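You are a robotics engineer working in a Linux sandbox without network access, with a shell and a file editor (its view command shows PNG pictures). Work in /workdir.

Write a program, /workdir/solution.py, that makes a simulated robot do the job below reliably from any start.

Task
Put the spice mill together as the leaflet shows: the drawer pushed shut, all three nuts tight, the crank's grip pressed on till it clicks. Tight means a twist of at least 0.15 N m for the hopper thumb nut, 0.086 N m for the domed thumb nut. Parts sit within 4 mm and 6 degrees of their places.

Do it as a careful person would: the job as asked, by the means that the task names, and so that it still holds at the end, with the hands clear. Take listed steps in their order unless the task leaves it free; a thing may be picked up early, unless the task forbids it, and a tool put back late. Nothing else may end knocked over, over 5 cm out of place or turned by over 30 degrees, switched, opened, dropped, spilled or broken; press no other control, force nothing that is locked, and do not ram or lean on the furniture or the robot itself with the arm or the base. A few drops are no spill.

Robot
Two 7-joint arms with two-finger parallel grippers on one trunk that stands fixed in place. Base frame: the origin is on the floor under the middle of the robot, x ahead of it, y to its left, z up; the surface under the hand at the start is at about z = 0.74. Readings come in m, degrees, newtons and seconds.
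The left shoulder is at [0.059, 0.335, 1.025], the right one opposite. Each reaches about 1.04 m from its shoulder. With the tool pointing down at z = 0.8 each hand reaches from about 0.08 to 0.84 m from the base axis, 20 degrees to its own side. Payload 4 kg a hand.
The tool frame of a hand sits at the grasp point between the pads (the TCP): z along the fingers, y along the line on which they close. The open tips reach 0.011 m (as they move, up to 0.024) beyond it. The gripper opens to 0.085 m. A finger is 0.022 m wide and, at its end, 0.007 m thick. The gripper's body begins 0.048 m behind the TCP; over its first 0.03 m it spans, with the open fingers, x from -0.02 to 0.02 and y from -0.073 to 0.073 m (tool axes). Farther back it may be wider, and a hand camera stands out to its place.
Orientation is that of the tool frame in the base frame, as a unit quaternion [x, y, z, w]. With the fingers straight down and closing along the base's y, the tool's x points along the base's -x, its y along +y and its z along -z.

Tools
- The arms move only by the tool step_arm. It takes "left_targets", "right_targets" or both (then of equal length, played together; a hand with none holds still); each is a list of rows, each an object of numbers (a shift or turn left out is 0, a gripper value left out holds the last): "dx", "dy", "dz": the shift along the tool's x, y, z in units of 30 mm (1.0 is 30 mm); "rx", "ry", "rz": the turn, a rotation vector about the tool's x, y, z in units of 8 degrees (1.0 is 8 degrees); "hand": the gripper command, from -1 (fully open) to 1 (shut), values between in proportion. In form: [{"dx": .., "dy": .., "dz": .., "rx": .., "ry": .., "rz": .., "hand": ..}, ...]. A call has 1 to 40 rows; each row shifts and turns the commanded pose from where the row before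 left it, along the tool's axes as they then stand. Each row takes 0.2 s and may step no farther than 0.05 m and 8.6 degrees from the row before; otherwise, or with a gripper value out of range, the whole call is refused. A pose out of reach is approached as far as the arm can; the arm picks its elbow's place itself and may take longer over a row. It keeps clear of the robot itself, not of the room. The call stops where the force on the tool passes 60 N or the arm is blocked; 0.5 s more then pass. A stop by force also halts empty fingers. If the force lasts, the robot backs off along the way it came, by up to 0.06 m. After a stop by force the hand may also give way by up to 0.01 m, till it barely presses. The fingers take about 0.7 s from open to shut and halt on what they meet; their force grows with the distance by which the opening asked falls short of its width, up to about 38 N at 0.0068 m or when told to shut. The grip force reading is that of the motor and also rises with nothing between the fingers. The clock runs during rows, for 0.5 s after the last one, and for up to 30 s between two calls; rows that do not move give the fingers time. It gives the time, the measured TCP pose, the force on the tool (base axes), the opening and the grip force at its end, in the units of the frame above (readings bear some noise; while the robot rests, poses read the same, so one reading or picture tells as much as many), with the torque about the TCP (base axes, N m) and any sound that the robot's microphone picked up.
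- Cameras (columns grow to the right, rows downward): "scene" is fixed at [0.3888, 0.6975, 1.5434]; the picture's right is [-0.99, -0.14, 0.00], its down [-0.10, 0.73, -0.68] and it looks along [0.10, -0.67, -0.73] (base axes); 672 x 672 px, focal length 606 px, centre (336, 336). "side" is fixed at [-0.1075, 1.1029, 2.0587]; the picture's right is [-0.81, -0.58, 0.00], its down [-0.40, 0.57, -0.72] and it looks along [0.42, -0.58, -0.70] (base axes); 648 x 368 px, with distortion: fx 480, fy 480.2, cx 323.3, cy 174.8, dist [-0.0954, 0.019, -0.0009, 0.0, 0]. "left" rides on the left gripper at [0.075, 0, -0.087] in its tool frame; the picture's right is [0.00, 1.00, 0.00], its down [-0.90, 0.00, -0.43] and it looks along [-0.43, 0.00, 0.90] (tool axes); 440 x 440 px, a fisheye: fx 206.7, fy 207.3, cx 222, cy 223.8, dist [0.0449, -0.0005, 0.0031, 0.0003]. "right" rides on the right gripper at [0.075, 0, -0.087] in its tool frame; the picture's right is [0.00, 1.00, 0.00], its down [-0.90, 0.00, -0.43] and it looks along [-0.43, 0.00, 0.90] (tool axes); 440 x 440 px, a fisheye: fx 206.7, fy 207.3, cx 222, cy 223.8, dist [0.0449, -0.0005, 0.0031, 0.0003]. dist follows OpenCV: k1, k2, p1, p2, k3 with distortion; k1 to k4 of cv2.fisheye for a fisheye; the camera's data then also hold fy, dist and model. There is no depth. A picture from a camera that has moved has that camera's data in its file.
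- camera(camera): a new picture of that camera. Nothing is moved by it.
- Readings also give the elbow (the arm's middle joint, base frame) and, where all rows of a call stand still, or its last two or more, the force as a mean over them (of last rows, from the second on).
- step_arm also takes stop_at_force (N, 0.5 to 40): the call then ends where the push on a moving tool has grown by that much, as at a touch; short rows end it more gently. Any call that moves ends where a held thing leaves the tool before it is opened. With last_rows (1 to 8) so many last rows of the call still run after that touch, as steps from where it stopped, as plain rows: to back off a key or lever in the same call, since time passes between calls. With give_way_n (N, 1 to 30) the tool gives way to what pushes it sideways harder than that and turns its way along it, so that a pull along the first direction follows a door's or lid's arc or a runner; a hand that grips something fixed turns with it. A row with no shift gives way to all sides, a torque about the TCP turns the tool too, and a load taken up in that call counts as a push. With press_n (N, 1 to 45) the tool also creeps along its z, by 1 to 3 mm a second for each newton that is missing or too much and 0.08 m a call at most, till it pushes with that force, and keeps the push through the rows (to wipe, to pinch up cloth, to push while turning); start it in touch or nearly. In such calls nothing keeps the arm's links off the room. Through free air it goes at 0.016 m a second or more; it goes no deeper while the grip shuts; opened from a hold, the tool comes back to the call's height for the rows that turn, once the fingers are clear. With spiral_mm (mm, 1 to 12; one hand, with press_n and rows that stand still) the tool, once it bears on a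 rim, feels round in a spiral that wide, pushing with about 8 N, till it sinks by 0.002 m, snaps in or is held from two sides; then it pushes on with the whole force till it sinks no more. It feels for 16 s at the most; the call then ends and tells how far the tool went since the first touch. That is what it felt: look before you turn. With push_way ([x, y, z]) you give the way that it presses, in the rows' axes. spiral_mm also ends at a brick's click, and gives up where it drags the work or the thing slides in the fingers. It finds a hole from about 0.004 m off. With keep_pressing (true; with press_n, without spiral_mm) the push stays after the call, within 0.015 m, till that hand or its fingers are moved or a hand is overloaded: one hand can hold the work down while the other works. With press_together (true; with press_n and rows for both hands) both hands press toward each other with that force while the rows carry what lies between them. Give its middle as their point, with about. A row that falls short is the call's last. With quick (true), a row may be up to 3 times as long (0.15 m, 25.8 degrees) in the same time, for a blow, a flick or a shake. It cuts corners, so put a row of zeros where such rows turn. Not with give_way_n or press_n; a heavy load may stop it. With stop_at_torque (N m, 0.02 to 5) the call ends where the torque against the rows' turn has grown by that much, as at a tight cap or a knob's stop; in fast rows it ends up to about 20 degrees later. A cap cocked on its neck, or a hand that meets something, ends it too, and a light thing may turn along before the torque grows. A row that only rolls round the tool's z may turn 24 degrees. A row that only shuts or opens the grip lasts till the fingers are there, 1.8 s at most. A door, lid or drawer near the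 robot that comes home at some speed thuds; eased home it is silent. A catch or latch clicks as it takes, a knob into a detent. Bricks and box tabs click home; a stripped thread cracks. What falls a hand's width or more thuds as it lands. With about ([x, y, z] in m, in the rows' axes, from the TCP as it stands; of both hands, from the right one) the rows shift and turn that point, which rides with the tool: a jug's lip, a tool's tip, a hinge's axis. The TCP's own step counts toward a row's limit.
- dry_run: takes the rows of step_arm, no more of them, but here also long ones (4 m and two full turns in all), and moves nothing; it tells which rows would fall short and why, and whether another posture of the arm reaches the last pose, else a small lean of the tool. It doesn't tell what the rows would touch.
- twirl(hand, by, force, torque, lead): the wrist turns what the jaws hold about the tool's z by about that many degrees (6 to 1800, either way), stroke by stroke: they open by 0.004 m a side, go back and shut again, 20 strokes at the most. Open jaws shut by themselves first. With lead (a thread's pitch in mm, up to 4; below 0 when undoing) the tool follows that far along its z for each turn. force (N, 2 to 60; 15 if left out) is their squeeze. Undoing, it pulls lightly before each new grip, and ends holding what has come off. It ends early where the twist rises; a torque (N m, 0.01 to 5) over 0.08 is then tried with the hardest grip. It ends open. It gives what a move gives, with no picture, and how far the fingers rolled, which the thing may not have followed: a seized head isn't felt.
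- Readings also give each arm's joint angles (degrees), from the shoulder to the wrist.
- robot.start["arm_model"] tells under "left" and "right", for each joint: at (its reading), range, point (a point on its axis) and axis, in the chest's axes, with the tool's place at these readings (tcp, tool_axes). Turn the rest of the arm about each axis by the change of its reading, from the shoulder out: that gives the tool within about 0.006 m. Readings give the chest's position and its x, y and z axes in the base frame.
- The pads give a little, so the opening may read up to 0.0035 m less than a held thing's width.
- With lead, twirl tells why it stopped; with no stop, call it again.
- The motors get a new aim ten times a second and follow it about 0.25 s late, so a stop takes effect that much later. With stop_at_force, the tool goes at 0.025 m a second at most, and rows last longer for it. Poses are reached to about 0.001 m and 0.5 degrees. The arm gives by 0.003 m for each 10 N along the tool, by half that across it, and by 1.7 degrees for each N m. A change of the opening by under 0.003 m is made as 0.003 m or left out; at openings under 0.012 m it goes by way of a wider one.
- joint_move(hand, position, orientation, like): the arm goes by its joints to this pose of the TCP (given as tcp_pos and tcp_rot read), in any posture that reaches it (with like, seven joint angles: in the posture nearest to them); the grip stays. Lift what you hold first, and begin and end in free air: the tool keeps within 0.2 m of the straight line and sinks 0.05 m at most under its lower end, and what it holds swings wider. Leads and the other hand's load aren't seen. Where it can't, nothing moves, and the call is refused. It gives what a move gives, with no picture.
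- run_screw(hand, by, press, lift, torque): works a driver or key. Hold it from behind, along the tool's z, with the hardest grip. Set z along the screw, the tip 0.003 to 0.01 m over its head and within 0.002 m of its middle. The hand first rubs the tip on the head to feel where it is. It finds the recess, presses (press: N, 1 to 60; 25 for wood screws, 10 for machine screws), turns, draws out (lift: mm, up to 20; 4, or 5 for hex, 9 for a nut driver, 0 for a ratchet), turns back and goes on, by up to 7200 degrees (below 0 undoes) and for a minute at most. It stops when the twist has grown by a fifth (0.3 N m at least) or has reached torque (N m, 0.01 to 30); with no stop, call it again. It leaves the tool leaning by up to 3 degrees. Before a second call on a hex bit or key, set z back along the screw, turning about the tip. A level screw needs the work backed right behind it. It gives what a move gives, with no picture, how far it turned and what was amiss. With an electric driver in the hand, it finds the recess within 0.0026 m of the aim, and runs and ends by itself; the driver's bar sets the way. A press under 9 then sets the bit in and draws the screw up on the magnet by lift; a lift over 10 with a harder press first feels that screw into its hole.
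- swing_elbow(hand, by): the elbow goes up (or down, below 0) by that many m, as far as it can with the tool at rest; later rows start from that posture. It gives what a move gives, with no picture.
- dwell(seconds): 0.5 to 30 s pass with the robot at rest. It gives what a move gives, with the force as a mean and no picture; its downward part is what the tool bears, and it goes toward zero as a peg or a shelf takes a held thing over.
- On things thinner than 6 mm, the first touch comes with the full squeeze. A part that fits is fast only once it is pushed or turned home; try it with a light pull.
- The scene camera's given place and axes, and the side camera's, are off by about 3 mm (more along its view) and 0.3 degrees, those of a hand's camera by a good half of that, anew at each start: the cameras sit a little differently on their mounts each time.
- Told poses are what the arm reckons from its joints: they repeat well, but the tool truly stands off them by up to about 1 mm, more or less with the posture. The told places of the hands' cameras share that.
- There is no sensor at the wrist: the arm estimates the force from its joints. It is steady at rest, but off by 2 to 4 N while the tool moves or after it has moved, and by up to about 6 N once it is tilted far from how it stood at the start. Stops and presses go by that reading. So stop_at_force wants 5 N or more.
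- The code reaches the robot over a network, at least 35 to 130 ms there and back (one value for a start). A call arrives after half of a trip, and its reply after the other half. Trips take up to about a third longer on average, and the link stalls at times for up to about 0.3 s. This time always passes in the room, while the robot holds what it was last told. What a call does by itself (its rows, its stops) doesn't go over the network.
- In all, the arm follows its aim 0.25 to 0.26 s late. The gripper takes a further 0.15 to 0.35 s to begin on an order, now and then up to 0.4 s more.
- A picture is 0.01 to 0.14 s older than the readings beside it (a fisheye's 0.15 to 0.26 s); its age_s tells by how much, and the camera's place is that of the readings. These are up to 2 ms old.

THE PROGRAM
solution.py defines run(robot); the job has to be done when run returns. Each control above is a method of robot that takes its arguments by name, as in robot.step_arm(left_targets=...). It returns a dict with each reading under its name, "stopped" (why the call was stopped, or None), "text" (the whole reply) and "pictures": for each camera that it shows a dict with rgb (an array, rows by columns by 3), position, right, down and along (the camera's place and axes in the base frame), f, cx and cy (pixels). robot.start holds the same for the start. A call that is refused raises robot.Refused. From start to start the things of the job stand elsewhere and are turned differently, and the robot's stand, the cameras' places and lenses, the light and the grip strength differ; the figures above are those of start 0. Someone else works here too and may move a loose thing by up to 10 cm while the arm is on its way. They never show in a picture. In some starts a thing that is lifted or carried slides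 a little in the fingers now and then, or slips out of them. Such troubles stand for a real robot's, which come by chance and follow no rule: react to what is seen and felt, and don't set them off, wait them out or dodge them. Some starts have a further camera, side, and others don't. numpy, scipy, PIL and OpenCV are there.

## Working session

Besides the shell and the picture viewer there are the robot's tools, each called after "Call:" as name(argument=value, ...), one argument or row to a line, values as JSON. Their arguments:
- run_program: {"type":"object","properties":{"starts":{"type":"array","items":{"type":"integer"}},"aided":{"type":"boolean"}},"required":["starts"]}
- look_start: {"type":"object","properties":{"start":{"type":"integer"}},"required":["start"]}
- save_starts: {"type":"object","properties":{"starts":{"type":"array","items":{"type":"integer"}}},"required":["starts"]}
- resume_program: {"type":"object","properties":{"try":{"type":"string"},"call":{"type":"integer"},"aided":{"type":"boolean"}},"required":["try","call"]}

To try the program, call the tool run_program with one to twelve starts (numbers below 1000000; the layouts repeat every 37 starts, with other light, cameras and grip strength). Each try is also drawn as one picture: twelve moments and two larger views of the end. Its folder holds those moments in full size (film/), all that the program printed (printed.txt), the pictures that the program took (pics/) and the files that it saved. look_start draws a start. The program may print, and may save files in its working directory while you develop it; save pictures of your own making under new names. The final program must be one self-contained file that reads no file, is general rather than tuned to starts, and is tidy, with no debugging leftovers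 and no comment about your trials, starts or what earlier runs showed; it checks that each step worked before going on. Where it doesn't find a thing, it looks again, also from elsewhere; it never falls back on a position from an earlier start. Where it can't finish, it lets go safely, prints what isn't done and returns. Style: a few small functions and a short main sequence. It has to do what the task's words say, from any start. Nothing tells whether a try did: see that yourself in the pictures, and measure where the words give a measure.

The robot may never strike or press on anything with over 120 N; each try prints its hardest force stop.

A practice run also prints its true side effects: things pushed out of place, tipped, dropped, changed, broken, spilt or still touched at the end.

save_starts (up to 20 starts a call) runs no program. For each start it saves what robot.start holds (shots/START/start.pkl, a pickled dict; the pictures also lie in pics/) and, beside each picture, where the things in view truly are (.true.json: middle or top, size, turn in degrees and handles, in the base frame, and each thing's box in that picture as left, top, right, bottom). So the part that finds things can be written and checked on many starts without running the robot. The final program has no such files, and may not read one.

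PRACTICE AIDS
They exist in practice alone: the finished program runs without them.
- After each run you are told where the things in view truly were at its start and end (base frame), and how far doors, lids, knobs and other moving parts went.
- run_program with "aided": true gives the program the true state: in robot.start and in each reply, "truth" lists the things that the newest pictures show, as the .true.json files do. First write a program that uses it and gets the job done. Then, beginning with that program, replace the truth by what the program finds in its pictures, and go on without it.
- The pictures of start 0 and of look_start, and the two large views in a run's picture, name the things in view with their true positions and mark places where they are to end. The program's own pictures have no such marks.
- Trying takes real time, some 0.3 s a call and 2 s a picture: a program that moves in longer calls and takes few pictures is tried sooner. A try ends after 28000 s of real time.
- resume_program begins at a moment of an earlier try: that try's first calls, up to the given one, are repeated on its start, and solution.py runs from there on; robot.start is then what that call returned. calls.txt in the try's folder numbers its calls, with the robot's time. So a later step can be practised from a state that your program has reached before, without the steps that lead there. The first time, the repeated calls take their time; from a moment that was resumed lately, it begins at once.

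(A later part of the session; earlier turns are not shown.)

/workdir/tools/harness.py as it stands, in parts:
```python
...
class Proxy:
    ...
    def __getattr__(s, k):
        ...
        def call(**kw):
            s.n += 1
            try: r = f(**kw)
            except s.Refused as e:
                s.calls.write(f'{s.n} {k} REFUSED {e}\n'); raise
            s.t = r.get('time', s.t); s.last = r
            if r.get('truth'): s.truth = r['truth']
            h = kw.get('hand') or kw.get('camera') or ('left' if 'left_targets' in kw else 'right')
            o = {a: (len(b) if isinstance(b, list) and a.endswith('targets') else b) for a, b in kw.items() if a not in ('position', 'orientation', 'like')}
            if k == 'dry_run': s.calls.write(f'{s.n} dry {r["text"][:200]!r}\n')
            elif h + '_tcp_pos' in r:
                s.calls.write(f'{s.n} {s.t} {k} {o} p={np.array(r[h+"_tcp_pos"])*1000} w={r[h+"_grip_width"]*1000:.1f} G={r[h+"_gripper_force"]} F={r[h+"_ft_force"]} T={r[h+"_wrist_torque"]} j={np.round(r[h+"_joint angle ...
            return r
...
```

```bash
cd /workdir; for s in 125 126; do d=runs/047_start$s; grep -B7 -A1 "TROUBLE" $d/log.txt | grep -v "^Trouble" | sed 's/stopped in row.*measured one/../' | cut -c1-190; for n in $(grep "TROUBLE.*goal" $d/log.txt | cut -d' ' -f1 | tr -d '['); do awk -v n=$n '$1>=n-3 && $1<=n' $d/calllog.txt | sed "s/_targets//" | cut -c1-170; done; done
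```

```text
[118 204s] confirm case 0.69 moved [-0.1 -0.2  0. ] 0.4  
[120 207s] in hand drawer [ 0.  -0.  -0.2] [ 0.  0. -0.] support 0.26 270 w 4.8 
[120 207s] confirm case 0.69 moved [-0.2  0.2 -0. ] 0.5  
[122 211s] checkpoint 03
[122 211s] STEP push the drawer shut
[127 218s] confirm case 0.71 moved [ 1.1  0.  -0. ] 0.0  
[127 218s] drawer out 8 
[131 224s] TROUBLE the left hand did not get to its goal: stopped in row 1 (left hand): the force on the tool changed by as much as was asked; the commanded pose now lies on the row's line, 
--
[171 270s] confirm ring 0.74 moved [-0.1  0.3  0. ] 0.0  
[171 270s] confirm spindle 0.60 moved [0. 0. 0.] 0.0  FAILED
[171 270s] confirm first nut 0.82 moved [ 0.2 -0.2  0. ] 0.0  
[171 270s] confirm second nut 0.72 moved [0.1 0.2 0. ] 0.0  
[171 270s] search spindle [726.4 386.1 755.1] yaw -166.0 tilt 98.6 to 12 0.61  
[180 298s] confirm case 0.69 moved [ 0.7 -1.7 -0. ] 0.4  
[180 298s] drawer out 8 
[184 304s] TROUBLE the left hand did not get to its goal: stopped in row 2 (left hand): the force on the tool changed by as much as was asked; the commanded pose now lies on the row's line, 
--
[224 350s] confirm crank 0.77 moved [ 0.3 -0.   0. ] 0.1  
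[224 350s] confirm ring 0.82 moved [-0.2 -0.3  0. ] 0.0  
[224 350s] confirm spindle 0.67 moved [-0.1  0.1 -0.6] 0.9  
[224 350s] confirm first nut 0.80 moved [-0.3  0.1  0. ] 0.0  
[224 350s] confirm second nut 0.72 moved [-0.3 -0.2  0. ] 0.0  
[233 369s] confirm case 0.56 moved [ 0.5 -1.6 -0. ] 0.1  
[233 369s] drawer out 8 
[237 376s] TROUBLE the left hand did not get to its goal: stopped in row 2 (left hand): the force on the tool changed by as much as was asked; the commanded pose now lies on the row's line, 
--
[323 497s] pick spindle left [725.8 386.7 754. ] yaw -165.5 tilt 97.2 to 11
[329 508s] confirm spindle 0.64 moved [-0.8 -0.2  0.3] 0.4  
[331 509s] confirm spindle 0.60 moved [-0.  -0.  -0.1] 0.7  
[335 514s] in hand spindle [ 0.3 -0.1  0. ] [ 0.  0. -0.] support 0.46 123 w 10.3 
[337 516s] in hand spindle [ 0.   0.  -0.1] [0. 0. 0.] support 0.48 123 w 10.3 
[342 525s] in hand spindle [-0.  -0.   0.2] [0.  0.1 0. ] support 0.45 124 w 10.3 
[347 530s] confirm spindle 0.36 moved [0. 0. 0.] 0.0  FAILED
[347 530s] TROUBLE the spindle is not where it was ['mount', 'fetch', 'set_aside', 'put_down', 'sight']
128 221.7 step_arm {'left': 1} p=[441.8 218.3 875.1] w=0.0 G=20.1 F=[0.1, 1.0, 0.2] T=[-0.12, -0.1, 0.13] j=[ 11  20   9 125 -41  30 -88]  
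129 dry 'every row is in reach'
130 223.3 step_arm {'left': 4} p=[463.1 225.4 829. ] w=0.0 G=19.6 F=[1.4, 0.0, 2.5] T=[0.26, 0.09, 0.0] j=[  4  31   4 115 -36  37 -68]  
131 224.5 step_arm {'left': 4, 'stop_at_force': 10} p=[465.6 227.3 827. ] w=0.0 G=19.7 F=[-0.8, 2.7, 3.1] T=[-0.09, -0.28, 0.19] j=[  3  32   3 114 -35  37 -66] stopped i
181 300.9 step_arm {'left': 1} p=[442.6 219.8 875.6] w=0.0 G=25.8 F=[0.9, 1.7, 0.9] T=[-0.17, 0.14, 0.0] j=[  -6   20  -12  124  -27   26 -101]  
182 dry 'every row is in reach'
183 302.4 step_arm {'left': 4} p=[463.6 226.2 828.7] w=0.0 G=25.9 F=[0.4, -0.6, 0.6] T=[0.13, 0.06, 0.04] j=[-11  32 -16 115 -20  32 -82]  
184 303.7 step_arm {'left': 4, 'stop_at_force': 10} p=[467.  228.2 825.3] w=0.0 G=25.6 F=[0.2, 1.1, 2.3] T=[-0.09, -0.12, -0.05] j=[-11  34 -16 113 -18  33 -80] stopped i
234 372.1 step_arm {'left': 1} p=[427.5 240.4 844.6] w=0.0 G=24.5 F=[0.2, 0.7, 1.0] T=[0.11, -0.1, 0.1] j=[   6   27  -11  116    8   38 -141]  
235 dry 'every row is in reach'
236 374.5 step_arm {'left': 8} p=[478.8 231.1 836.5] w=0.0 G=25.0 F=[0.2, 1.1, 1.5] T=[-0.03, -0.01, 0.15] j=[-25  41 -37 105   4  42 -88]  
237 376.2 step_arm {'left': 2, 'stop_at_force': 10} p=[479.1 231.6 821. ] w=0.0 G=24.9 F=[1.8, 0.6, 0.1] T=[-0.2, 0.28, 0.07] j=[-24  42 -35 106   5  40 -88] stopped in r
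[153 283s] pick drawer left [703.9 413.  750.3] yaw 110.3 tilt 9.0 to 89
[159 296s] confirm drawer 0.61 moved [-0.3  0.5 -0.4] 1.3  
[161 298s] confirm drawer 0.61 moved [-0.2  0.   0.2] 0.4  
[165 302s] in hand drawer [-0.   0.1  0. ] [-0. -0.  0.] support 0.59 284 w 4.8 
[167 304s] in hand drawer [-0.1 -0.   0.3] [-0.  -0.3 -0. ] support 0.58 286 w 4.8 
[172 316s] in hand drawer [0.1 0.  0.6] [ 0.   0.2 -0. ] support 0.61 289 w 4.8 
[177 322s] confirm drawer 0.30 moved [0. 0. 0.] 0.0  FAILED
[177 322s] TROUBLE the drawer is not where it was ['insert_drawer', 'fetch', 'set_aside', 'put_down', 'sight']
--
[281 492s] confirm case 0.65 moved [-0.4  0.9  0. ] 0.2  
[283 495s] in hand drawer [-0.  -0.  -1.3] [ 0.  0. -0.] support 0.26 284 w 4.8 
[283 495s] confirm case 0.67 moved [-1.1 -0.7 -0. ] 0.6  
[285 499s] checkpoint 03
[285 499s] STEP push the drawer shut
[295 515s] confirm case 0.68 moved [2.3 2.7 0. ] 0.5  
[295 515s] drawer out 8 
[303 535s] TROUBLE the left hand did not get to its goal: stopped in row 3 (left hand): the force on the tool changed by as much as was asked; the commanded pose now lies on the row's line, 
300 526.2 step_arm {'left': 1} p=[ 330.  420. 1040.] w=0.0 G=32.1 F=[-1.7, 0.7, 0.6] T=[-0.21, -0.29, -0.01] j=[-28  -2  -9 110   0  72  79]  
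301 dry 'every row is in reach'
302 531.9 step_arm {'left': 25} p=[535.9 194.7 866.8] w=0.0 G=32.5 F=[-0.9, 1.8, 1.0] T=[-0.28, -0.01, -0.14] j=[ 11  31   8 106 -35  39 -94]  
303 534.7 step_arm {'left': 3, 'stop_at_force': 10} p=[535.9 195.4 823.8] w=0.0 G=29.8 F=[-2.0, 1.5, 3.7] T=[-0.1, -0.1, 0.2] j=[  7  36   3 108 -38  32 -89] stopped in r
```

```bash
cd /workdir && wc -l src/*.py && cat src/a_geometry.py src/b_parts.py
```

```text
  215 src/a_geometry.py
  174 src/b_parts.py
  149 src/c_vision.py
  229 src/d_arm.py
   89 src/e_bench.py
  166 src/f_search.py
  188 src/g_plan.py
  308 src/h_skills.py
  330 src/i_steps.py
 1848 total
"""Assembles the spice mill. Lengths are in mm, angles in degrees, poses are 4 x 4 matrices."""
import contextlib
import copy
import dataclasses
import functools
import itertools
import operator
import re
import time

import cv2
import numpy as np
from scipy import ndimage
from scipy.spatial import cKDTree
from scipy.spatial.transform import Rotation

# ---------------------------------------------------------------- poses

X, Y, Z = np.eye(3)
first = operator.itemgetter(0)


def unit(v):
    return v / (np.linalg.norm(v, axis=-1, keepdims=True) + 1e-12)


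def shift(x=0.0, y=0.0, z=0.0):
    pose = np.eye(4)
    pose[:3, 3] = x, y, z
    return pose


def turn(axis, degrees):
    pose = np.eye(4)
    pose[:3, :3] = Rotation.from_rotvec(np.radians(degrees) * np.asarray(axis, float)).as_matrix()
    return pose


def inv(pose):
    return np.linalg.inv(pose)


def apply(pose, points):
    return np.asarray(points, float) @ pose[:3, :3].T + pose[:3, 3]


def rotvec(pose):
    return np.degrees(Rotation.from_matrix(pose[:3, :3]).as_rotvec())


def tilt_of(pose):
    return np.degrees(np.arccos(np.clip(pose[2, 2], -1, 1)))


def is_level(pose):
    return bool(abs(wrap(tilt_of(pose), 180)) < 1)


def heading(vector):
    return np.degrees(np.arctan2(vector[1], vector[0]))


def wrap(angle, period=360):
    return (angle + period / 2) % period - period / 2


def grid(xs, ys):
    return np.array([(x, y, 0) for x in xs for y in ys], float)


def upright(pose):
    """The pose with its z axis set vertical by the shortest turn."""
    level = turn(unit(np.cross(pose[:3, 2], Z)), tilt_of(pose)) @ pose
    level[:3, 3] = pose[:3, 3]
    return level


# ---------------------------------------------------------------- shapes

class Box:
    bands = ()

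    def __init__(self, x, y, z):
        self.low, self.high = np.array([x, y, z], float).T

    def inside(self, points):
        return np.all((points >= self.low) & (points <= self.high), -1)

    def creases(self, spacing):
        """Points on the edges, each with the normals of the two faces that meet there."""
        middle, half, axes = (self.low + self.high) / 2, (self.high - self.low) / 2, np.eye(3)
        for k, a, b in itertools.product(range(3), (-1, 1), (-1, 1)):
            count = max(1, round(2 * half[k] / spacing))
            along = (np.arange(count)[:, None] + 0.5) / count * 2 - 1
            one, other = a * axes[k - 1], b * axes[k - 2]
            for point in middle + half * (along * axes[k] + one + other):
                yield point, one, other


class Lathe:
    """A turned solid; its profile runs anticlockwise through (radius, height) pairs."""

    def __init__(self, profile, pose=np.eye(4)):
        self.profile, self.pose = np.array(profile, float).reshape(-1, 2), pose
        ends = np.roll(self.profile, -1, 0)
        self.normals = unit(ends - self.profile) @ [[0, -1], [1, 0]]
        self.bands = [band for band in zip(self.profile, ends, self.normals) if band[2][0] > 0.1]
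        r, z = self.profile[:, 0].max(), self.profile[:, 1]
        corners = apply(pose, [[-r, -r, z.min()], [r, r, z.max()]])
        self.low, self.high = corners.min(0), corners.max(0)

    def inside(self, points):
        local = apply(inv(self.pose), points)
        r, z, odd = np.hypot(local[..., 0], local[..., 1]), local[..., 2], False
        for (r0, z0), (r1, z1) in zip(self.profile, np.roll(self.profile, -1, 0)):
            if z0 != z1:
                odd = odd ^ (((z0 > z) != (z1 > z)) & (r < r0 + (z - z0) * (r1 - r0) / (z1 - z0)))
        return odd

    def creases(self, spacing):
        for (r, z), one, other in zip(self.profile, np.roll(self.normals, 1, 0), self.normals):
            count = max(10, round(2 * np.pi * r / spacing)) if r > 0 else 0
            for angle in np.linspace(0, 2 * np.pi, count, endpoint=False):
                plane = np.array([[np.cos(angle), np.sin(angle), 0], Z]) @ self.pose[:3, :3].T
                yield (r, z) @ plane + self.pose[:3, 3], one @ plane, other @ plane

    def contour(self, eye, spacing):
        """Where the view from eye grazes the round faces: points, tangents and normals."""
        e = apply(inv(self.pose), eye)
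        for start, end, normal in self.bands:
            cosine = (start[0] - normal[1] * (e[2] - start[1]) / normal[0]) / (np.hypot(e[0], e[1]) + 1e-9)
            count = max(1, round(np.hypot(*(end - start)) / spacing))
            for side in (-1, 1) if abs(cosine) < 1 else ():
                angle = np.arctan2(e[1], e[0]) + side * np.arccos(cosine)
                plane = np.array([[np.cos(angle), np.sin(angle), 0], Z]) @ self.pose[:3, :3].T
                points = (start + (np.arange(count)[:, None] + 0.5) / count * (end - start)) @ plane
                yield np.stack(np.broadcast_arrays(points + self.pose[:3, 3], unit(end - start) @ plane,
                                                   normal @ plane), 1)


def tube(inner, outer, low, high, pose=np.eye(4)):
    return Lathe([inner, low, outer, low, outer, high, inner, high], pose)


class Shape:
    """A union of boxes and turned solids that tells which of its edges an eye sees."""

    def __init__(self, *solids, spacing=2.0, cell=0.5):
        self.solids, self.spacing, self.cell = solids, spacing, cell
        self.low = np.min([s.low for s in solids], 0) - 1.25 * cell
        self.high = np.max([s.high for s in solids], 0) + 2 * cell
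        self.middle = (self.low + self.high) / 2
        points, one, other = np.array([c for s in solids for c in s.creases(spacing)]).transpose(1, 0, 2)
        outward = unit(one + other)
        flush = self.inside(points + 0.2 * one - 0.1 * other) | self.inside(points + 0.2 * other - 0.1 * one)
        square = np.abs(np.sum(one * other, 1)) < 0.3
        real = ~(flush & square) | self.inside(points + 0.2 * outward)
        self.edges = np.stack([points, unit(np.cross(one, other)), outward], 1)[real]
        self.faces = np.stack([one, other], 1)[real]
        self.cells = np.zeros(np.ceil((self.high - self.low) / cell).astype(int), bool)
        for solid in solids:
            part = tuple(map(slice, *(((np.array([solid.low, solid.high]) - self.low) / cell).astype(int) + [[0], [1]])))
            self.cells[part] |= solid.inside(self.low + cell * (np.moveaxis(np.mgrid[part], 0, -1) + 0.5))
        skin = self.low + cell * (np.argwhere(self.cells & ~ndimage.binary_erosion(self.cells)) + 0.5)
        _, sparse = np.unique(np.floor(skin / (1.5 * spacing)), axis=0, return_index=True)
        self.skin = np.concatenate([skin[sparse], points])

    def inside(self, points):
        return np.any([s.inside(points) for s in self.solids], 0)

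    def hides(self, points, eye):
        """Which points lie behind or in this shape, seen from eye."""
        rays = eye - points
        length = np.linalg.norm(rays, axis=1, keepdims=True)
        rays = rays / length + 1e-9
        bounds = np.stack([self.low - points, self.high - points]) / rays
        near, far = np.maximum(bounds.min(0).max(1), 1.5 * self.cell), np.minimum(bounds.max(0).min(1), length[:, 0])
        hit = near < far
        if hit.any():
            steps = near[hit, None] + (far - near)[hit, None] * np.linspace(0, 1, 48) ** 1.5
            index = (points[hit, None] + steps[..., None] * rays[hit, None] - self.low) / self.cell
            index = np.clip(index.astype(int), 0, np.array(self.cells.shape) - 1)
            hit[hit] = self.cells[index[..., 0], index[..., 1], index[..., 2]].any(1)
        return hit

    def outline(self, eye):
        """The visible edge points with their tangents and outward directions, and which of them bound the shape."""
        facing = np.einsum('nkj,nj->nk', self.faces, unit(eye - self.edges[:, 0])) > 0.03
        sharp = np.sum(self.faces[:, 0] * self.faces[:, 1], 1) < 0.75
        shown = np.where(sharp, facing.any(1), facing.sum(1) == 1)
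        edges = np.concatenate([self.edges[shown]] + [
            line for s in self.solids if s.bands for line in s.contour(eye, self.spacing)])
        lifted = edges[:, 0] + 1.2 * self.cell * edges[:, 2]
        seen = ~self.hides(lifted, eye)
        buried = ~seen & self.inside(lifted)
        if buried.any():
            seen[buried] = ~self.hides(edges[buried, 0] + 3 * self.cell * unit(eye - edges[buried, 0]), eye)
        return edges[seen]

    @functools.cache
    def sketch(self, direction):
        """A sparse outline as seen from afar in a direction."""
        edges = self.outline(self.middle + 300 * unit(np.array(direction)))
        return edges[::len(edges) // 70 + 1]


class Wire:
    """Straight edges that are always in sight, each given by its two ends."""

    def __init__(self, lines, spacing):
        self.edges = np.array([(point, unit(end - start), 0 * end) for start, end in np.array(lines, float)
                               for point in np.linspace(start, end, round(np.linalg.norm(end - start) / spacing) + 1)])

    def outline(self, eye):
        return self.edges


# ---------------------------------------------------------------- the things on the table

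TABLE_TOP, BOARD_TOP = 740.0, 752.0
FLOOR, DECK, STUD, STUD_TOP, CRANK_SEAT, CRANK_PIN, CRANK_ARM = 8.0, 66.0, 55.15, 84.0, 62.0, 85.0, 13.2
NUT_SEAT, DOME_SEAT, THREAD = DECK + 4, DECK + 74, 5.5
GREY, WALNUT, BEECH, BRASS = (0.01, 0.02), (0.29, 0.22), (0.27, 0.39), (0.25, 0.8)  # log of red / green and green / blue


def square(half, low, high):
    return Box((-half, half), (-half, half), (low, high))


def rod(radius, low, high, pose=np.eye(4)):
    return Lathe([0, low, radius, low, radius, high, 0, high], pose)


def pair(x, y, z):
    """A box and its mirror image across x = 0."""
    return Box(x, y, z), Box((-x[1], -x[0]), y, z)


def all_round(pose, step=15):
    return [pose @ turn(Z, angle) for angle in range(0, 360, step)]


@dataclasses.dataclass(eq=False)
class Hold:
    pose: np.ndarray  # of the hand, in the frame of the thing
    width: float  # between the fingers
    length: float  # of the line along which the pads touch the thing


@dataclasses.dataclass(eq=False)
class Thing:
    """Something on the table. Its own z axis points up when it stands on its foot, which is at z = 0."""

    name: str
    shape: Shape
    tint: tuple = GREY
    radius: float = 0  # of its body
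    period: int = 0  # it looks the same when turned by this angle; 0 for a round thing
    tilts: tuple = (0,)  # at which it can lie
    width: float = 0  # between the fingers
    tips: float = 0  # the height of the fingertips when it is held from above
    band: tuple = ()  # the heights between which the fingers can hold it from the side
    seats: list = ()  # the poses in the case to which it may be brought
    entry: float = 0  # how far over its seat it meets what guides it there
    handles: tuple = (np.eye(4),)  # where it is held across the y axis; the first suits its mounting
    pose: np.ndarray = None  # None while it is not known where it is
    seat: np.ndarray = None  # its pose in the case, once it is mounted
    turned: float = 0  # how far it has been screwed on

    @property
    def core(self):
        return np.array([0, 0, self.shape.middle[2] if self.tint is not GREY else 8])

    @property
    def elbowroom(self):
        """How far from the case its core has to be for the hand to get at it."""
        return 62 if tilt_of(self.pose) > 20 or self.name == "crank" else self.radius + 24 + 20 * (self.name == "drawer")

    def alike(self, pose):
        """The poses that look the same as this one."""
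        return all_round(pose, self.period or 15)

    def holds(self):
        """The holds from above, of which the first two suit its mounting, then those from the side and elsewhere."""
        def hand(height, lean, spin, bite, width):
            return shift(z=height) @ turn(Y, -lean) @ turn(Z, spin) @ DOWN @ shift(z=bite - tip_reach(width))

        holds = [Hold(handle @ hand(self.tips + abs(lean) / 9, lean, spin, 0, self.width), self.width, 12 - abs(lean) / 1.5)
                 for lean in (0, 12, -12) for handle in self.handles for spin in (0, 180)]
        leans = range(-45, 46, 15) if self.period else range(0, 181, 10)
        for height, lean, spin, bite in itertools.product(np.linspace(*self.band, 5)[1:4], leans, (0, 180), (2, 6)) if self.band else ():
            pose = hand(height, lean, spin, bite, self.width)
            x, _, z = apply(inv(pose), np.outer(np.arange(*self.band) + 0.5, Z)).T
            depth = tip_reach(self.width) - z
            length = np.sum((depth > 0.5) & (np.abs(x) < np.minimum(10, 5 + depth)))
            holds += [Hold(handle @ pose, self.width, min(length, 12)) for handle in self.handles
                      if length >= 5 and hand_gap(handle @ pose, self.width + 3, self.shape.skin) > 0]
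        tall = self.shape.edges[:, 0, 2].max()
        if not self.period and tall < 50:
            holds += [Hold(hand(tall / 2, 90, spin, 5, tall), tall, 7) for spin in (90, 270)]
        if self.name == "crank":
            holds += [Hold(shift(x) @ hand(1 + abs(lean) / 9, lean, spin, 0, CRANK_ARM), CRANK_ARM, 6 - x / 30)
                      for x in (40, 60) for lean in (0, 12, -12) for spin in (0, 180)]
        return holds


def make_things():
    case = Shape(square(69.8, 0, 9.6), square(69.8, 56.3, 65.5), *pair((47.5, 60), (-58.5, 58.5), (9.6, 56.3)),
                 Box((-47.5, 47.5), (46, 58.5), (9.6, 56.3)), tube(22, 26, 65.5, 71.5),
                 Box((-22, 22), (-4.3, 4.3), (64, 66.2)),
                 rod(3, 65.5, STUD_TOP, shift(STUD, STUD)), rod(3, 65.5, STUD_TOP, shift(-STUD, -STUD)),
                 spacing=3, cell=1)
    drawer = Shape(*pair((41, 46), (-52, 52), (0, 43.4)), Box((-41, 41), (-52, -47), (0, 43.4)),
                   Box((-41, 41), (47, 52), (0, 43.4)), Box((-41, 41), (-47, 47), (0, 5)),
                   Lathe([0, 0, 3, 0, 3, 8, 9, 10, 9, 16, 6, 18, 0, 18], shift(0, -52, 23.5) @ turn(X, 90)),
                   spacing=3, cell=1)
    spindle = Shape(Lathe([0, 0, 13.7, 0, 13.7, 2.6, 5, 18.6, 5, CRANK_SEAT, 0, CRANK_SEAT]),
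                    square(3.5, CRANK_SEAT, 73), rod(3, 73, 85), spacing=1.5)
    hopper = Shape(Lathe([26.7, 0, 30, 0, 30, 14, 41, 48, 38, 48, 26.7, 12]), tube(5.8, 11, 40, 54),
                   *pair((9, 38), (-4.8, 4.8), (46, 49.7)), *pair((29, 74), (-7.8, 7.8), (0, 3.8)),
                   tube(3.7, 10.3, 0, 3.8, shift(78)), tube(3.7, 10.3, 0, 3.8, shift(-78)), cell=0.7)
    crank = Shape(*pair((4, 11), (-11, 11), (0, 11.8)), Box((-4, 4), (-11, -4), (0, 11.8)),
                  Box((-4, 4), (4, 11), (0, 11.8)), Box((11, 79), (-CRANK_ARM / 2, CRANK_ARM / 2), (0, 6)),
                  rod(10, 0, 6, shift(CRANK_PIN)), rod(2.8, 6, 19.3, shift(CRANK_PIN)), spacing=1.5)
    nut = Shape(Lathe([2.8, 0, 7, 0, 7, 5.3, 11, 5.3, 11, 17, 2.8, 17]), spacing=1.5)
    dome = Shape(Lathe([3, 0, 12, 0, 12, 12, 10.5, 12, 9, 17.3, 3.6, 21, 0, 21, 0, 12, 3, 12]), spacing=1.5)
    grip = Shape(Lathe([3, 0, 8.8, 0, 8.8, 15, 12.8, 19.6, 13.7, 28.8, 11.9, 31.6, 6.4, 36, 0, 36, 0, 14, 3, 14]),
                 spacing=1.5)
    board = Shape(Box((-165, 165), (-300, 300), (0, 12)), Box((-100, -60), (-129, -121), (12, 20)),
                  Box((-100, -60), (-192, -184), (12, 20)), spacing=5, cell=2)
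    board.skin = np.concatenate([board.edges[:, 0], board.skin[board.skin[:, 2] > 13]])
    leaflet = Shape(Box((0, 4), (-210, 210), (0, 326)), spacing=6, cell=2)
    walls = shift(0, -49.5), shift(0, 49.5), shift(43.5) @ turn(Z, 90), shift(-43.5) @ turn(Z, 90)
    studs = [all_round(shift(side * STUD, side * STUD, NUT_SEAT + THREAD)) for side in (1, -1)]
    deck, top = all_round(shift(z=DECK)), all_round(shift(z=DOME_SEAT + THREAD))
    things = [Thing("board", board), Thing("leaflet", leaflet),
              Thing("case", case, WALNUT, 70, 360, (0,), 52, DECK + 0.7, handles=all_round(np.eye(4), 30)[:6]),
              Thing("drawer", drawer, BEECH, 46, 360, (0,), 5, 34, (22, 44), [shift(0, -130, FLOOR)], handles=walls),
              Thing("hopper", hopper, BRASS, 41, 180, (0,), 22, 39, (40, 54), deck[3::12], 46),
              Thing("grip", grip, BEECH, 14, 0, (0, 80, 138, 180), 27, 16, (20, 31), top, 12.5),
              Thing("domed nut", dome, BRASS, 12, 0, (0, 90, 120, 150), 24, 3, (0, 12), top, 6.5),
              Thing("crank", crank, GREY, 11, 360, (0,), 22, 2, (0, 12), top, 23),
              Thing("ring", Shape(tube(15, 21, 0, 15.5)), GREY, 21, 0, (0, 90), 42, 7.5, (0, 16), deck, 6),
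              Thing("spindle", spindle, GREY, 14, 0, (0, 98, 70, 57), 10, 45, (24, 44), deck, 16),
              Thing("first nut", nut, GREY, 11, 0, (0, 90, 180), 22, 9, (5, 17), studs[0], 8.5),
              Thing("second nut", nut, GREY, 11, 0, (0, 90, 180), 22, 9, (5, 17), studs[1], 8.5)]
    return {thing.name: thing for thing in things}


# ---------------------------------------------------------------- the hand

FULL_OPENING = 85.0
DOWN = turn(Y, 180)
CAMERA_MOUNT = shift(75, 0, -87.3) @ turn(Y, -25.46) @ turn(Z, 90)
PAD_EDGES = np.array([[-11, 42.93, -24.3, -11, 42.93, 5.7], [-6, 43, 11.06, 6, 43, 11.06],
                      [11, 44.5, 7.44, 11, 48, 7.44], [11, 49.52, -24.3, 11, 49.52, 5.7],
                      [11, 44.32, -24.3, 11, 44.32, 5.7], [11, 44.5, -26.86, 11, 48.5, -26.86]]).reshape(-1, 2, 3)
OPEN_PADS = Wire(np.concatenate([PAD_EDGES, PAD_EDGES * [1, -1, 1]]), 1.0)
CORNERS = np.array(list(itertools.product((0, 1), repeat=3)))


def tip_reach(opening):
    """How far the fingertips stand beyond the TCP."""
    return np.sqrt(57 ** 2 - (opening / 2 - 6) ** 2) - 32.8


def hand_boxes(opening):
    """The half of the hand at y > 0 as boxes (low and high corner): finger, links, palm, wrist and fittings."""
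    y, z = opening / 2, tip_reach(opening)
    return np.array([[-6, y, z - 4, 6, y + 7, z], [-11, y, z - 10, 11, y + 7.5, z - 3.6],
                     [-11, y, z - 38, 11, y + 13, z - 10],
                     [-15, y + 2, z - 50, 15, y + 26, z - 35], [-20, y, z - 68, 20, min(73, y + 45), z - 50],
                     [-20, 0, -100, 20, 44, -48], [-20, 0, -100, 20, 73, z - 68], [-40, 0, -200, 40, 40, -100],
                     [-47, 0, -370, 47, 47, -200], [-58, 0, -124, -37, 20, -82], [37, 0, -125, 99, 15, -81],
                     [38, 0, -182, 86, 47, -129]]).reshape(-1, 2, 3)


def box_corners(boxes):
    corners = boxes[:, CORNERS, np.arange(3)]
    return np.concatenate([corners, corners * [1, -1, 1]])


def hand_gap(tool, opening, points):
    """How near the hand comes to any of the points, up to 40 mm."""
    boxes, local = hand_boxes(opening), apply(inv(tool), points)
    local[:, 1] = np.abs(local[:, 1])
    near = local[np.all((local > boxes[:, 0].min(0) - 40) & (local < boxes[:, 1].max(0) + 40), 1), None]
    return np.sqrt(np.square(np.maximum(np.maximum(boxes[:, 0] - near, near - boxes[:, 1]), 0)).sum(2).min(initial=1600))
```

```bash
cd /workdir && cat src/d_arm.py src/e_bench.py
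```

```text
# ---------------------------------------------------------------- the arms

CRUISE, UPPER_ARM, FOREARM, WRIST, SWIVEL = 1000.0, 421.0, 314.5, 310.0, -20.0


class Trouble(Exception):
    """A step went wrong, so that it has to be tried afresh."""


def lean_and_yaw(tool):
    """Splits a hand's orientation into its lean from straight down (a rotation vector) and its yaw."""
    swing = unit(np.cross(-Z, tool[:3, 2])) * (180 - tilt_of(tool))
    return np.r_[swing, heading(-(turn(swing, -1) @ tool)[:3, 0])]


def at_height(pose, height):
    return shift(z=height - pose[2, 3]) @ pose


def between(start, goal, pace):
    """The poses of a straight move from start to goal, pace mm apart."""
    step = np.r_[goal[:3, 3] - start[:3, 3], rotvec(goal @ inv(start))]
    count = int(max(np.linalg.norm(step[:3]) / pace, np.linalg.norm(step[3:]) / min(8.2, pace))) + 1
    return [nudged(start, step * (k + 1) / count, start[:3, 3]) for k in range(count)]


class Arm:
    def __init__(self, robot, name, bench):
        self.robot, self.name, self.bench = robot, name, bench
        self.side = 1 if name == "left" else -1
        self.shoulder = 1000 * np.array(robot.start["chest position"]) + (59, 335 * self.side, 0)
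        self.mount, self.cast, self.busy = CAMERA_MOUNT, 0, False
        self.held, self.hold, self.in_hand = None, None, None
        self.home = shift(330, 420 * self.side, 1040) @ turn(Z, 120 * self.side) @ DOWN
        self.read(robot.start)
        self.aim = self.pose

    @property
    def partner(self):
        return self.bench.arms[self is self.bench.arms[0]]

    @property
    def load(self):
        """The pose of what the hand holds."""
        return self.pose @ self.in_hand

    def stretch(self, wrist):
        return np.linalg.norm(wrist - self.shoulder, axis=-1)

    def spans(self, goal):
        """Whether goal is within the arm's length and away from where the other hand is parked."""
        ends = apply(goal, [0 * Z, -WRIST * Z])
        return 280 < self.stretch(ends[1]) < 730 and np.hypot(*(ends - self.partner.home[:3, 3]).T[:2]).min() > 220

    def drawn_in(self, pose):
        """The pose shifted toward the shoulder till the arm reaches it with ease."""
        wrist = apply(pose, -WRIST * Z) - self.shoulder
        excess = np.hypot(*wrist[:2]) - np.sqrt(705 ** 2 - wrist[2] ** 2)
        return shift(*-max(0, excess) * unit(wrist[:2])) @ pose

    def solve(self, goal):
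        """Joint angles with the elbow up and the wrist bent down that about reach goal, or None."""
        if not self.spans(goal):
            return None
        wrist = apply(goal, -WRIST * Z) - self.shoulder
        elbow = np.degrees(np.arccos((wrist @ wrist - UPPER_ARM ** 2 - FOREARM ** 2) / (2 * UPPER_ARM * FOREARM)))
        forearm = turn(Z, SWIVEL * self.side) @ turn(Y, elbow)
        x, y, z = UPPER_ARM * Z + FOREARM * forearm[:3, 2]
        out = np.sqrt(max(0, wrist[:2] @ wrist[:2] - y ** 2))
        yaw, pitch = heading(wrist) - heading((out, y)), heading((wrist[2], out)) - heading((z, x))
        hand = inv(turn(Z, yaw) @ turn(Y, pitch) @ forearm) @ goal @ turn(Z, 180)
        twist, bend, roll = Rotation.from_matrix(hand[:3, :3]).as_euler("ZYZ", degrees=True)
        joints = np.array([-self.side * yaw, pitch, SWIVEL, elbow, self.side * twist, bend, self.side * roll])
        return joints if abs(twist) < 120 and 15 < bend < 112 and abs(roll) < 160 else None

    def read(self, reply):
        self.reply, self.stopped = reply, reply["stopped"]
        self.pose = shift(*1000 * np.array(reply[self.name + "_tcp_pos"]))
        self.pose[:3, :3] = Rotation.from_quat(reply[self.name + "_tcp_rot"]).as_matrix()
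        self.opening, self.joints = 1000 * reply[self.name + "_grip_width"], reply[self.name + "_joint angles"]
        self.bench.sounds += str(reply.get("heard", ""))

    def rows(self, poses):
        steps = [inv(a) @ b for a, b in zip([self.aim, *poses], poses)]
        rows = [dict(zip(("dx", "dy", "dz", "rx", "ry", "rz"), np.r_[s[:3, 3] / 30, rotvec(s) / 8].tolist())) for s in steps]
        return {self.name + "_targets": rows}

    def follow(self, poses, **options):
        """Moves through the poses; tells whether the hand got to the last one without a stop."""
        for batch in (poses[k:k + 40] for k in range(0, len(poses), 40)):
            self.read(self.robot.step_arm(**self.rows(batch), **options))
            yielded = self.stopped or "press_n" in options or "out of reach" in self.reply["text"]
            self.aim = self.pose if yielded else batch[-1]
            self.check_load()
            if self.stopped:
                return False
        return True

    def line(self, goal, pace=25, **options):
        return self.follow(between(self.aim, goal, pace), **options)

    def rise(self, height, pace=25, **options):
        return self.line(shift(z=height) @ self.aim, pace, **options)

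    def roll(self, step, count):
        """Turns the hand about its own axis."""
        self.follow([self.aim @ turn(Z, step * (k + 1)) for k in range(count)])

    def settle(self, goal, like=None):
        """Goes to goal by the joints, which is more exact than a straight move."""
        self.read(self.robot.joint_move(hand=self.name, position=(goal[:3, 3] / 1000).tolist(),
                                        orientation=Rotation.from_matrix(goal[:3, :3]).as_quat().tolist(),
                                        like=list(map(float, self.joints if like is None else like))))
        self.aim = self.pose if self.stopped else goal
        self.check_load()
        if self.stopped:
            raise Trouble(f"the {self.name} hand was stopped: {self.stopped}")

    def set_fingers(self, opening):
        self.read(self.robot.step_arm(**{self.name + "_targets": [{"hand": float(np.clip(1 - 2 * opening / FULL_OPENING, -1, 1))}]}))

    def twirl(self, angle, torque):
        """Screws on what is between the fingers; tells how far they rolled and whether the twist rose to torque."""
        self.read(self.robot.twirl(hand=self.name, by=angle, lead=1.0, force=15, torque=torque))
        self.aim = self.pose
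        if self.stopped and "twist" not in self.stopped:
            raise Trouble(f"the turning ended early: {self.stopped}")
        return self.reply.get("fingers rolled", 0), "torque asked" in (self.stopped or "")

    def check_load(self):
        if self.held and (self.opening < max(1.5, self.hold.width - 8) or re.search("left the|slipped out", self.stopped or "")):
            lost, self.held = self.held, None
            self.bench.put(lost, None)
            raise Trouble(f"the {lost.name} slipped out of the fingers")
        if self.held:
            self.bench.put(self.held, self.load)

    def release(self):
        self.held = None
        self.set_fingers(self.hold.width + 10)

    def withdraw(self, distance=40):
        self.line(self.aim @ shift(z=-distance), 10)

    def park(self):
        """Takes the hand out of the way, and the arm back to an easy posture."""
        if self.aim is not self.home:
            self.go(self.home, 30)
            self.settle(self.home, self.solve(self.home))

    def look(self):
        time.sleep(0.4)  # a picture is older than its readings, so the hand has to be at rest for a moment
        picture, tool = self.robot.camera(camera=self.name)["pictures"][self.name], np.eye(4)
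        tool[:3, :3] = Rotation.from_matrix(np.stack([picture[k] for k in ("right", "down", "along")], 1)).as_matrix()
        tool = tool @ inv(CAMERA_MOUNT)
        tool[:3, 3] = self.pose[:3, 3]
        view = View(picture, tool @ self.mount, tool, self.opening)
        view.tint -= self.cast
        return view

    def calibrate(self, views):
        """Learns how the camera sits on its mount from where the open pads show in the views."""
        unmasked = [copy.copy(view) for view in views]
        for view in unmasked:
            view.place(self.mount)
            view.free = np.ones_like(view.free)
        pads = [fit(OPEN_PADS, shift(*start), unmasked, [5, 5, 5, 0.01, 0.01, 0.01])
                for start in itertools.product((-3, 0, 3), (-2, 0, 2), (-4, 0, 4))]
        self.mount = inv(max(pads, key=lambda pose: support(OPEN_PADS, pose, unmasked)[0])) @ self.mount
        for view in views:
            view.place(view.tool @ self.mount)

    def clearance(self, tool):
        return self.bench.clearance(tool, self.opening, self.held, self.in_hand)

    def sole(self, tool):
        """The height of the lowest point of the load, or of the empty hand."""
        points = apply(self.in_hand, self.held.shape.skin) if self.held else box_corners(hand_boxes(self.opening))
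        return apply(tool, points)[..., 2].min()

    def route(self, goal, winding, margin):
        """Poses from here to goal, raised wherever the hand or its load comes near something, and on a long way over
        all loose parts. The case is heavy and offers little hold, so it stays low."""
        start, end = lean_and_yaw(self.aim), lean_and_yaw(goal)
        end[3] = start[3] + winding + wrap(end[3] - start[3] - winding)
        way, swing = goal[:3, 3] - self.aim[:3, 3], end - start
        count = int(max(np.linalg.norm(way) / 22, (np.linalg.norm(swing[:3]) + abs(swing[3])) / 8)) + 1
        high = np.hypot(*way[:2]) > 50 and self.held is not self.bench.case
        poses, heights, floor = [], [], high * self.bench.skyline(self.held)
        for share in np.linspace(0, 1, count + 1):
            angles = start + share * swing
            poses.append(shift(*self.aim[:3, 3] + share * way) @ turn(angles[:3], 1) @ turn(Z, angles[3]) @ DOWN)
            lifts = np.arange(max(0, floor - self.sole(poses[-1])), 300, 8)
            clear = (lift for lift in lifts if self.clearance(shift(z=lift) @ poses[-1]) >= margin)
            heights.append(poses[-1][2, 3] + (next(clear, 300) if 0 < share < 1 else 0))
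        heights = np.minimum(np.maximum.accumulate(heights), np.maximum.accumulate(heights[::-1])[::-1])
        path = [self.aim]
        for pose, height in zip(poses[1:], heights[1:]):
            pose, climb = at_height(pose, height), height - path[-1][2, 3]
            if abs(climb) > abs(way[2]) / count + 1:
                corner = at_height(path[-1], height) if climb > 0 else at_height(pose, path[-1][2, 3])
                path += between(path[-1], corner, 25)
            path += between(path[-1], pose, 25)
        return path[1:]

    def in_reach(self, path):
        sparse = path[::-1][::len(path) // 40 + 1][::-1]
        return "fall short" not in self.robot.dry_run(**self.rows(sparse))["text"]

    def go(self, goal, margin=20):
        """Takes the hand to goal, clear of everything; by the joints, high up, if the posture has to change."""
        joints = self.solve(goal)
        if joints is None:
            raise Trouble(f"the {self.name} hand does not reach where it is needed")
        path = self.route(goal, self.side * (self.joints[6] - joints[6]), margin)
        if self.joints[5] < 0 or abs(self.joints[2] - joints[2]) > 45 or not self.in_reach(path):
            height = max(CRUISE, *(pose[2, 3] for pose in path))
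            self.follow(self.route(self.drawn_in(at_height(self.aim, height)), 0, margin))
            self.settle(self.drawn_in(shift(*goal[:2, 3], height) @ turn(Z, lean_and_yaw(goal)[3]) @ DOWN), joints)
            path = self.route(goal, 0, margin)
        floor = self.bench.skyline(self.held) - 8
        low = len(list(itertools.takewhile(lambda pose: self.sole(pose) < floor, path[::-1])))
        if not (self.follow(path[:len(path) - low]) and self.follow(path[len(path) - low:], stop_at_force=10)
                and np.linalg.norm(self.pose[:3, 3] - goal[:3, 3]) < 12):
            self.aim = self.pose
            raise Trouble(f"the {self.name} hand did not get to its goal: {self.stopped}")
        self.settle(goal)


# ---------------------------------------------------------------- what stands where

@functools.lru_cache(16)
def cloud(placed):
    points = [np.zeros((1, 3))] + [apply(np.reshape(pose, (4, 4)), shape.skin) for shape, pose in placed]
    return cKDTree(np.concatenate(points), leafsize=64, balanced_tree=False, compact_nodes=False)


@contextlib.contextmanager
def supposing(poses):
    """Gives things other poses for a while, to try a plan out."""
    before = {thing: thing.pose for thing in poses}
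    for thing, pose in poses.items():
        thing.pose = pose
    try:
        yield
    finally:
        for thing, pose in before.items():
            thing.pose = pose


class Bench:
    """The two arms, and what is known of the things on the table."""

    def __init__(self, robot):
        self.sounds = ""  # what the microphone has picked up
        self.arms = [Arm(robot, name, self) for name in ("left", "right")]
        self.things = make_things()
        self.board, self.leaflet, self.case, *self.parts = self.things.values()
        self.asides = itertools.cycle((0, 25, -25))  # each look round is taken from other spots than the last
        self.site = None  # the pose for the case while room has to be kept for it and for the drawer

    def standing(self, *without):
        return [thing for thing in self.things.values() if thing.pose is not None and thing not in without]

    def riders(self, thing):
        return [part for part in self.parts if thing is self.case and part.seat is not None]

    def put(self, thing, pose):
        """Notes the pose of a thing, and of all that is mounted on it."""
        thing.pose = pose
        for part in self.riders(thing):
            part.pose = None if pose is None else pose @ part.seat

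    def ground(self, points, rim=0):
        if self.board.pose is None:
            return np.full(np.shape(points)[:-1], BOARD_TOP)
        x, y, _ = np.moveaxis(apply(inv(self.board.pose), points), -1, 0)
        on_rail = (np.abs(x + 80) < 20 + rim) & (np.abs(np.abs(y + 156.5) - 31.5) < 4 + rim)
        return np.where((np.abs(x) < 165 + rim) & (np.abs(y) < 300 + rim), BOARD_TOP + 8 * on_rail, TABLE_TOP)

    def resting(self, thing, pose):
        """The pose lowered or raised till the thing touches the board or the table."""
        points = apply(pose, thing.shape.edges[:, 0])
        return shift(z=np.max(self.ground(points, -1.5) - points[:, 2])) @ pose

    def obstacles(self, *without):
        return cloud(tuple((thing.shape, tuple(thing.pose.ravel())) for thing in self.standing(*without)))

    def skyline(self, *without):
        """The height over which the way is free even where a loose part has been moved unseen."""
        return max((BOARD_TOP + part.shape.high[2] if part.pose is None else apply(part.pose, part.shape.skin)[:, 2].max()
                    for part in self.parts if part.seat is None and part not in without), default=BOARD_TOP) + 5

    def headroom(self, tool, opening):
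        corners = apply(tool, box_corners(hand_boxes(opening)).reshape(-1, 3))
        return np.min(corners[:, 2] - self.ground(corners, 1))

    def room(self, thing, pose):
        """How near the thing would come to anything else at this pose, up to 40 mm."""
        skin = apply(pose, thing.shape.skin[::len(thing.shape.skin) // 700 + 1])
        return min(40, self.obstacles(thing, *self.riders(thing)).query(skin, distance_upper_bound=40)[0].min())

    def clearance(self, tool, opening, held=None, in_hand=None):
        """How near the hand and its load come to anything, up to 40 mm."""
        gap = min(hand_gap(tool, opening, self.obstacles(held, *self.riders(held)).data), self.headroom(tool, opening))
        if held:
            pose = tool @ in_hand
            return min(gap, self.room(held, pose), pose[2, 3] - self.resting(held, pose)[2, 3])
        return gap

    def hiders(self, thing, pose):
        """The shapes and poses of what may hide the thing if it has this pose."""
        riders = self.riders(thing)
        return [(part.shape, pose @ part.seat) for part in riders] + [
            (other.shape, other.pose) for other in self.standing(thing, self.board, self.leaflet, *riders)
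            if np.linalg.norm(other.pose[:3, 3] - pose[:3, 3]) < 220]
```

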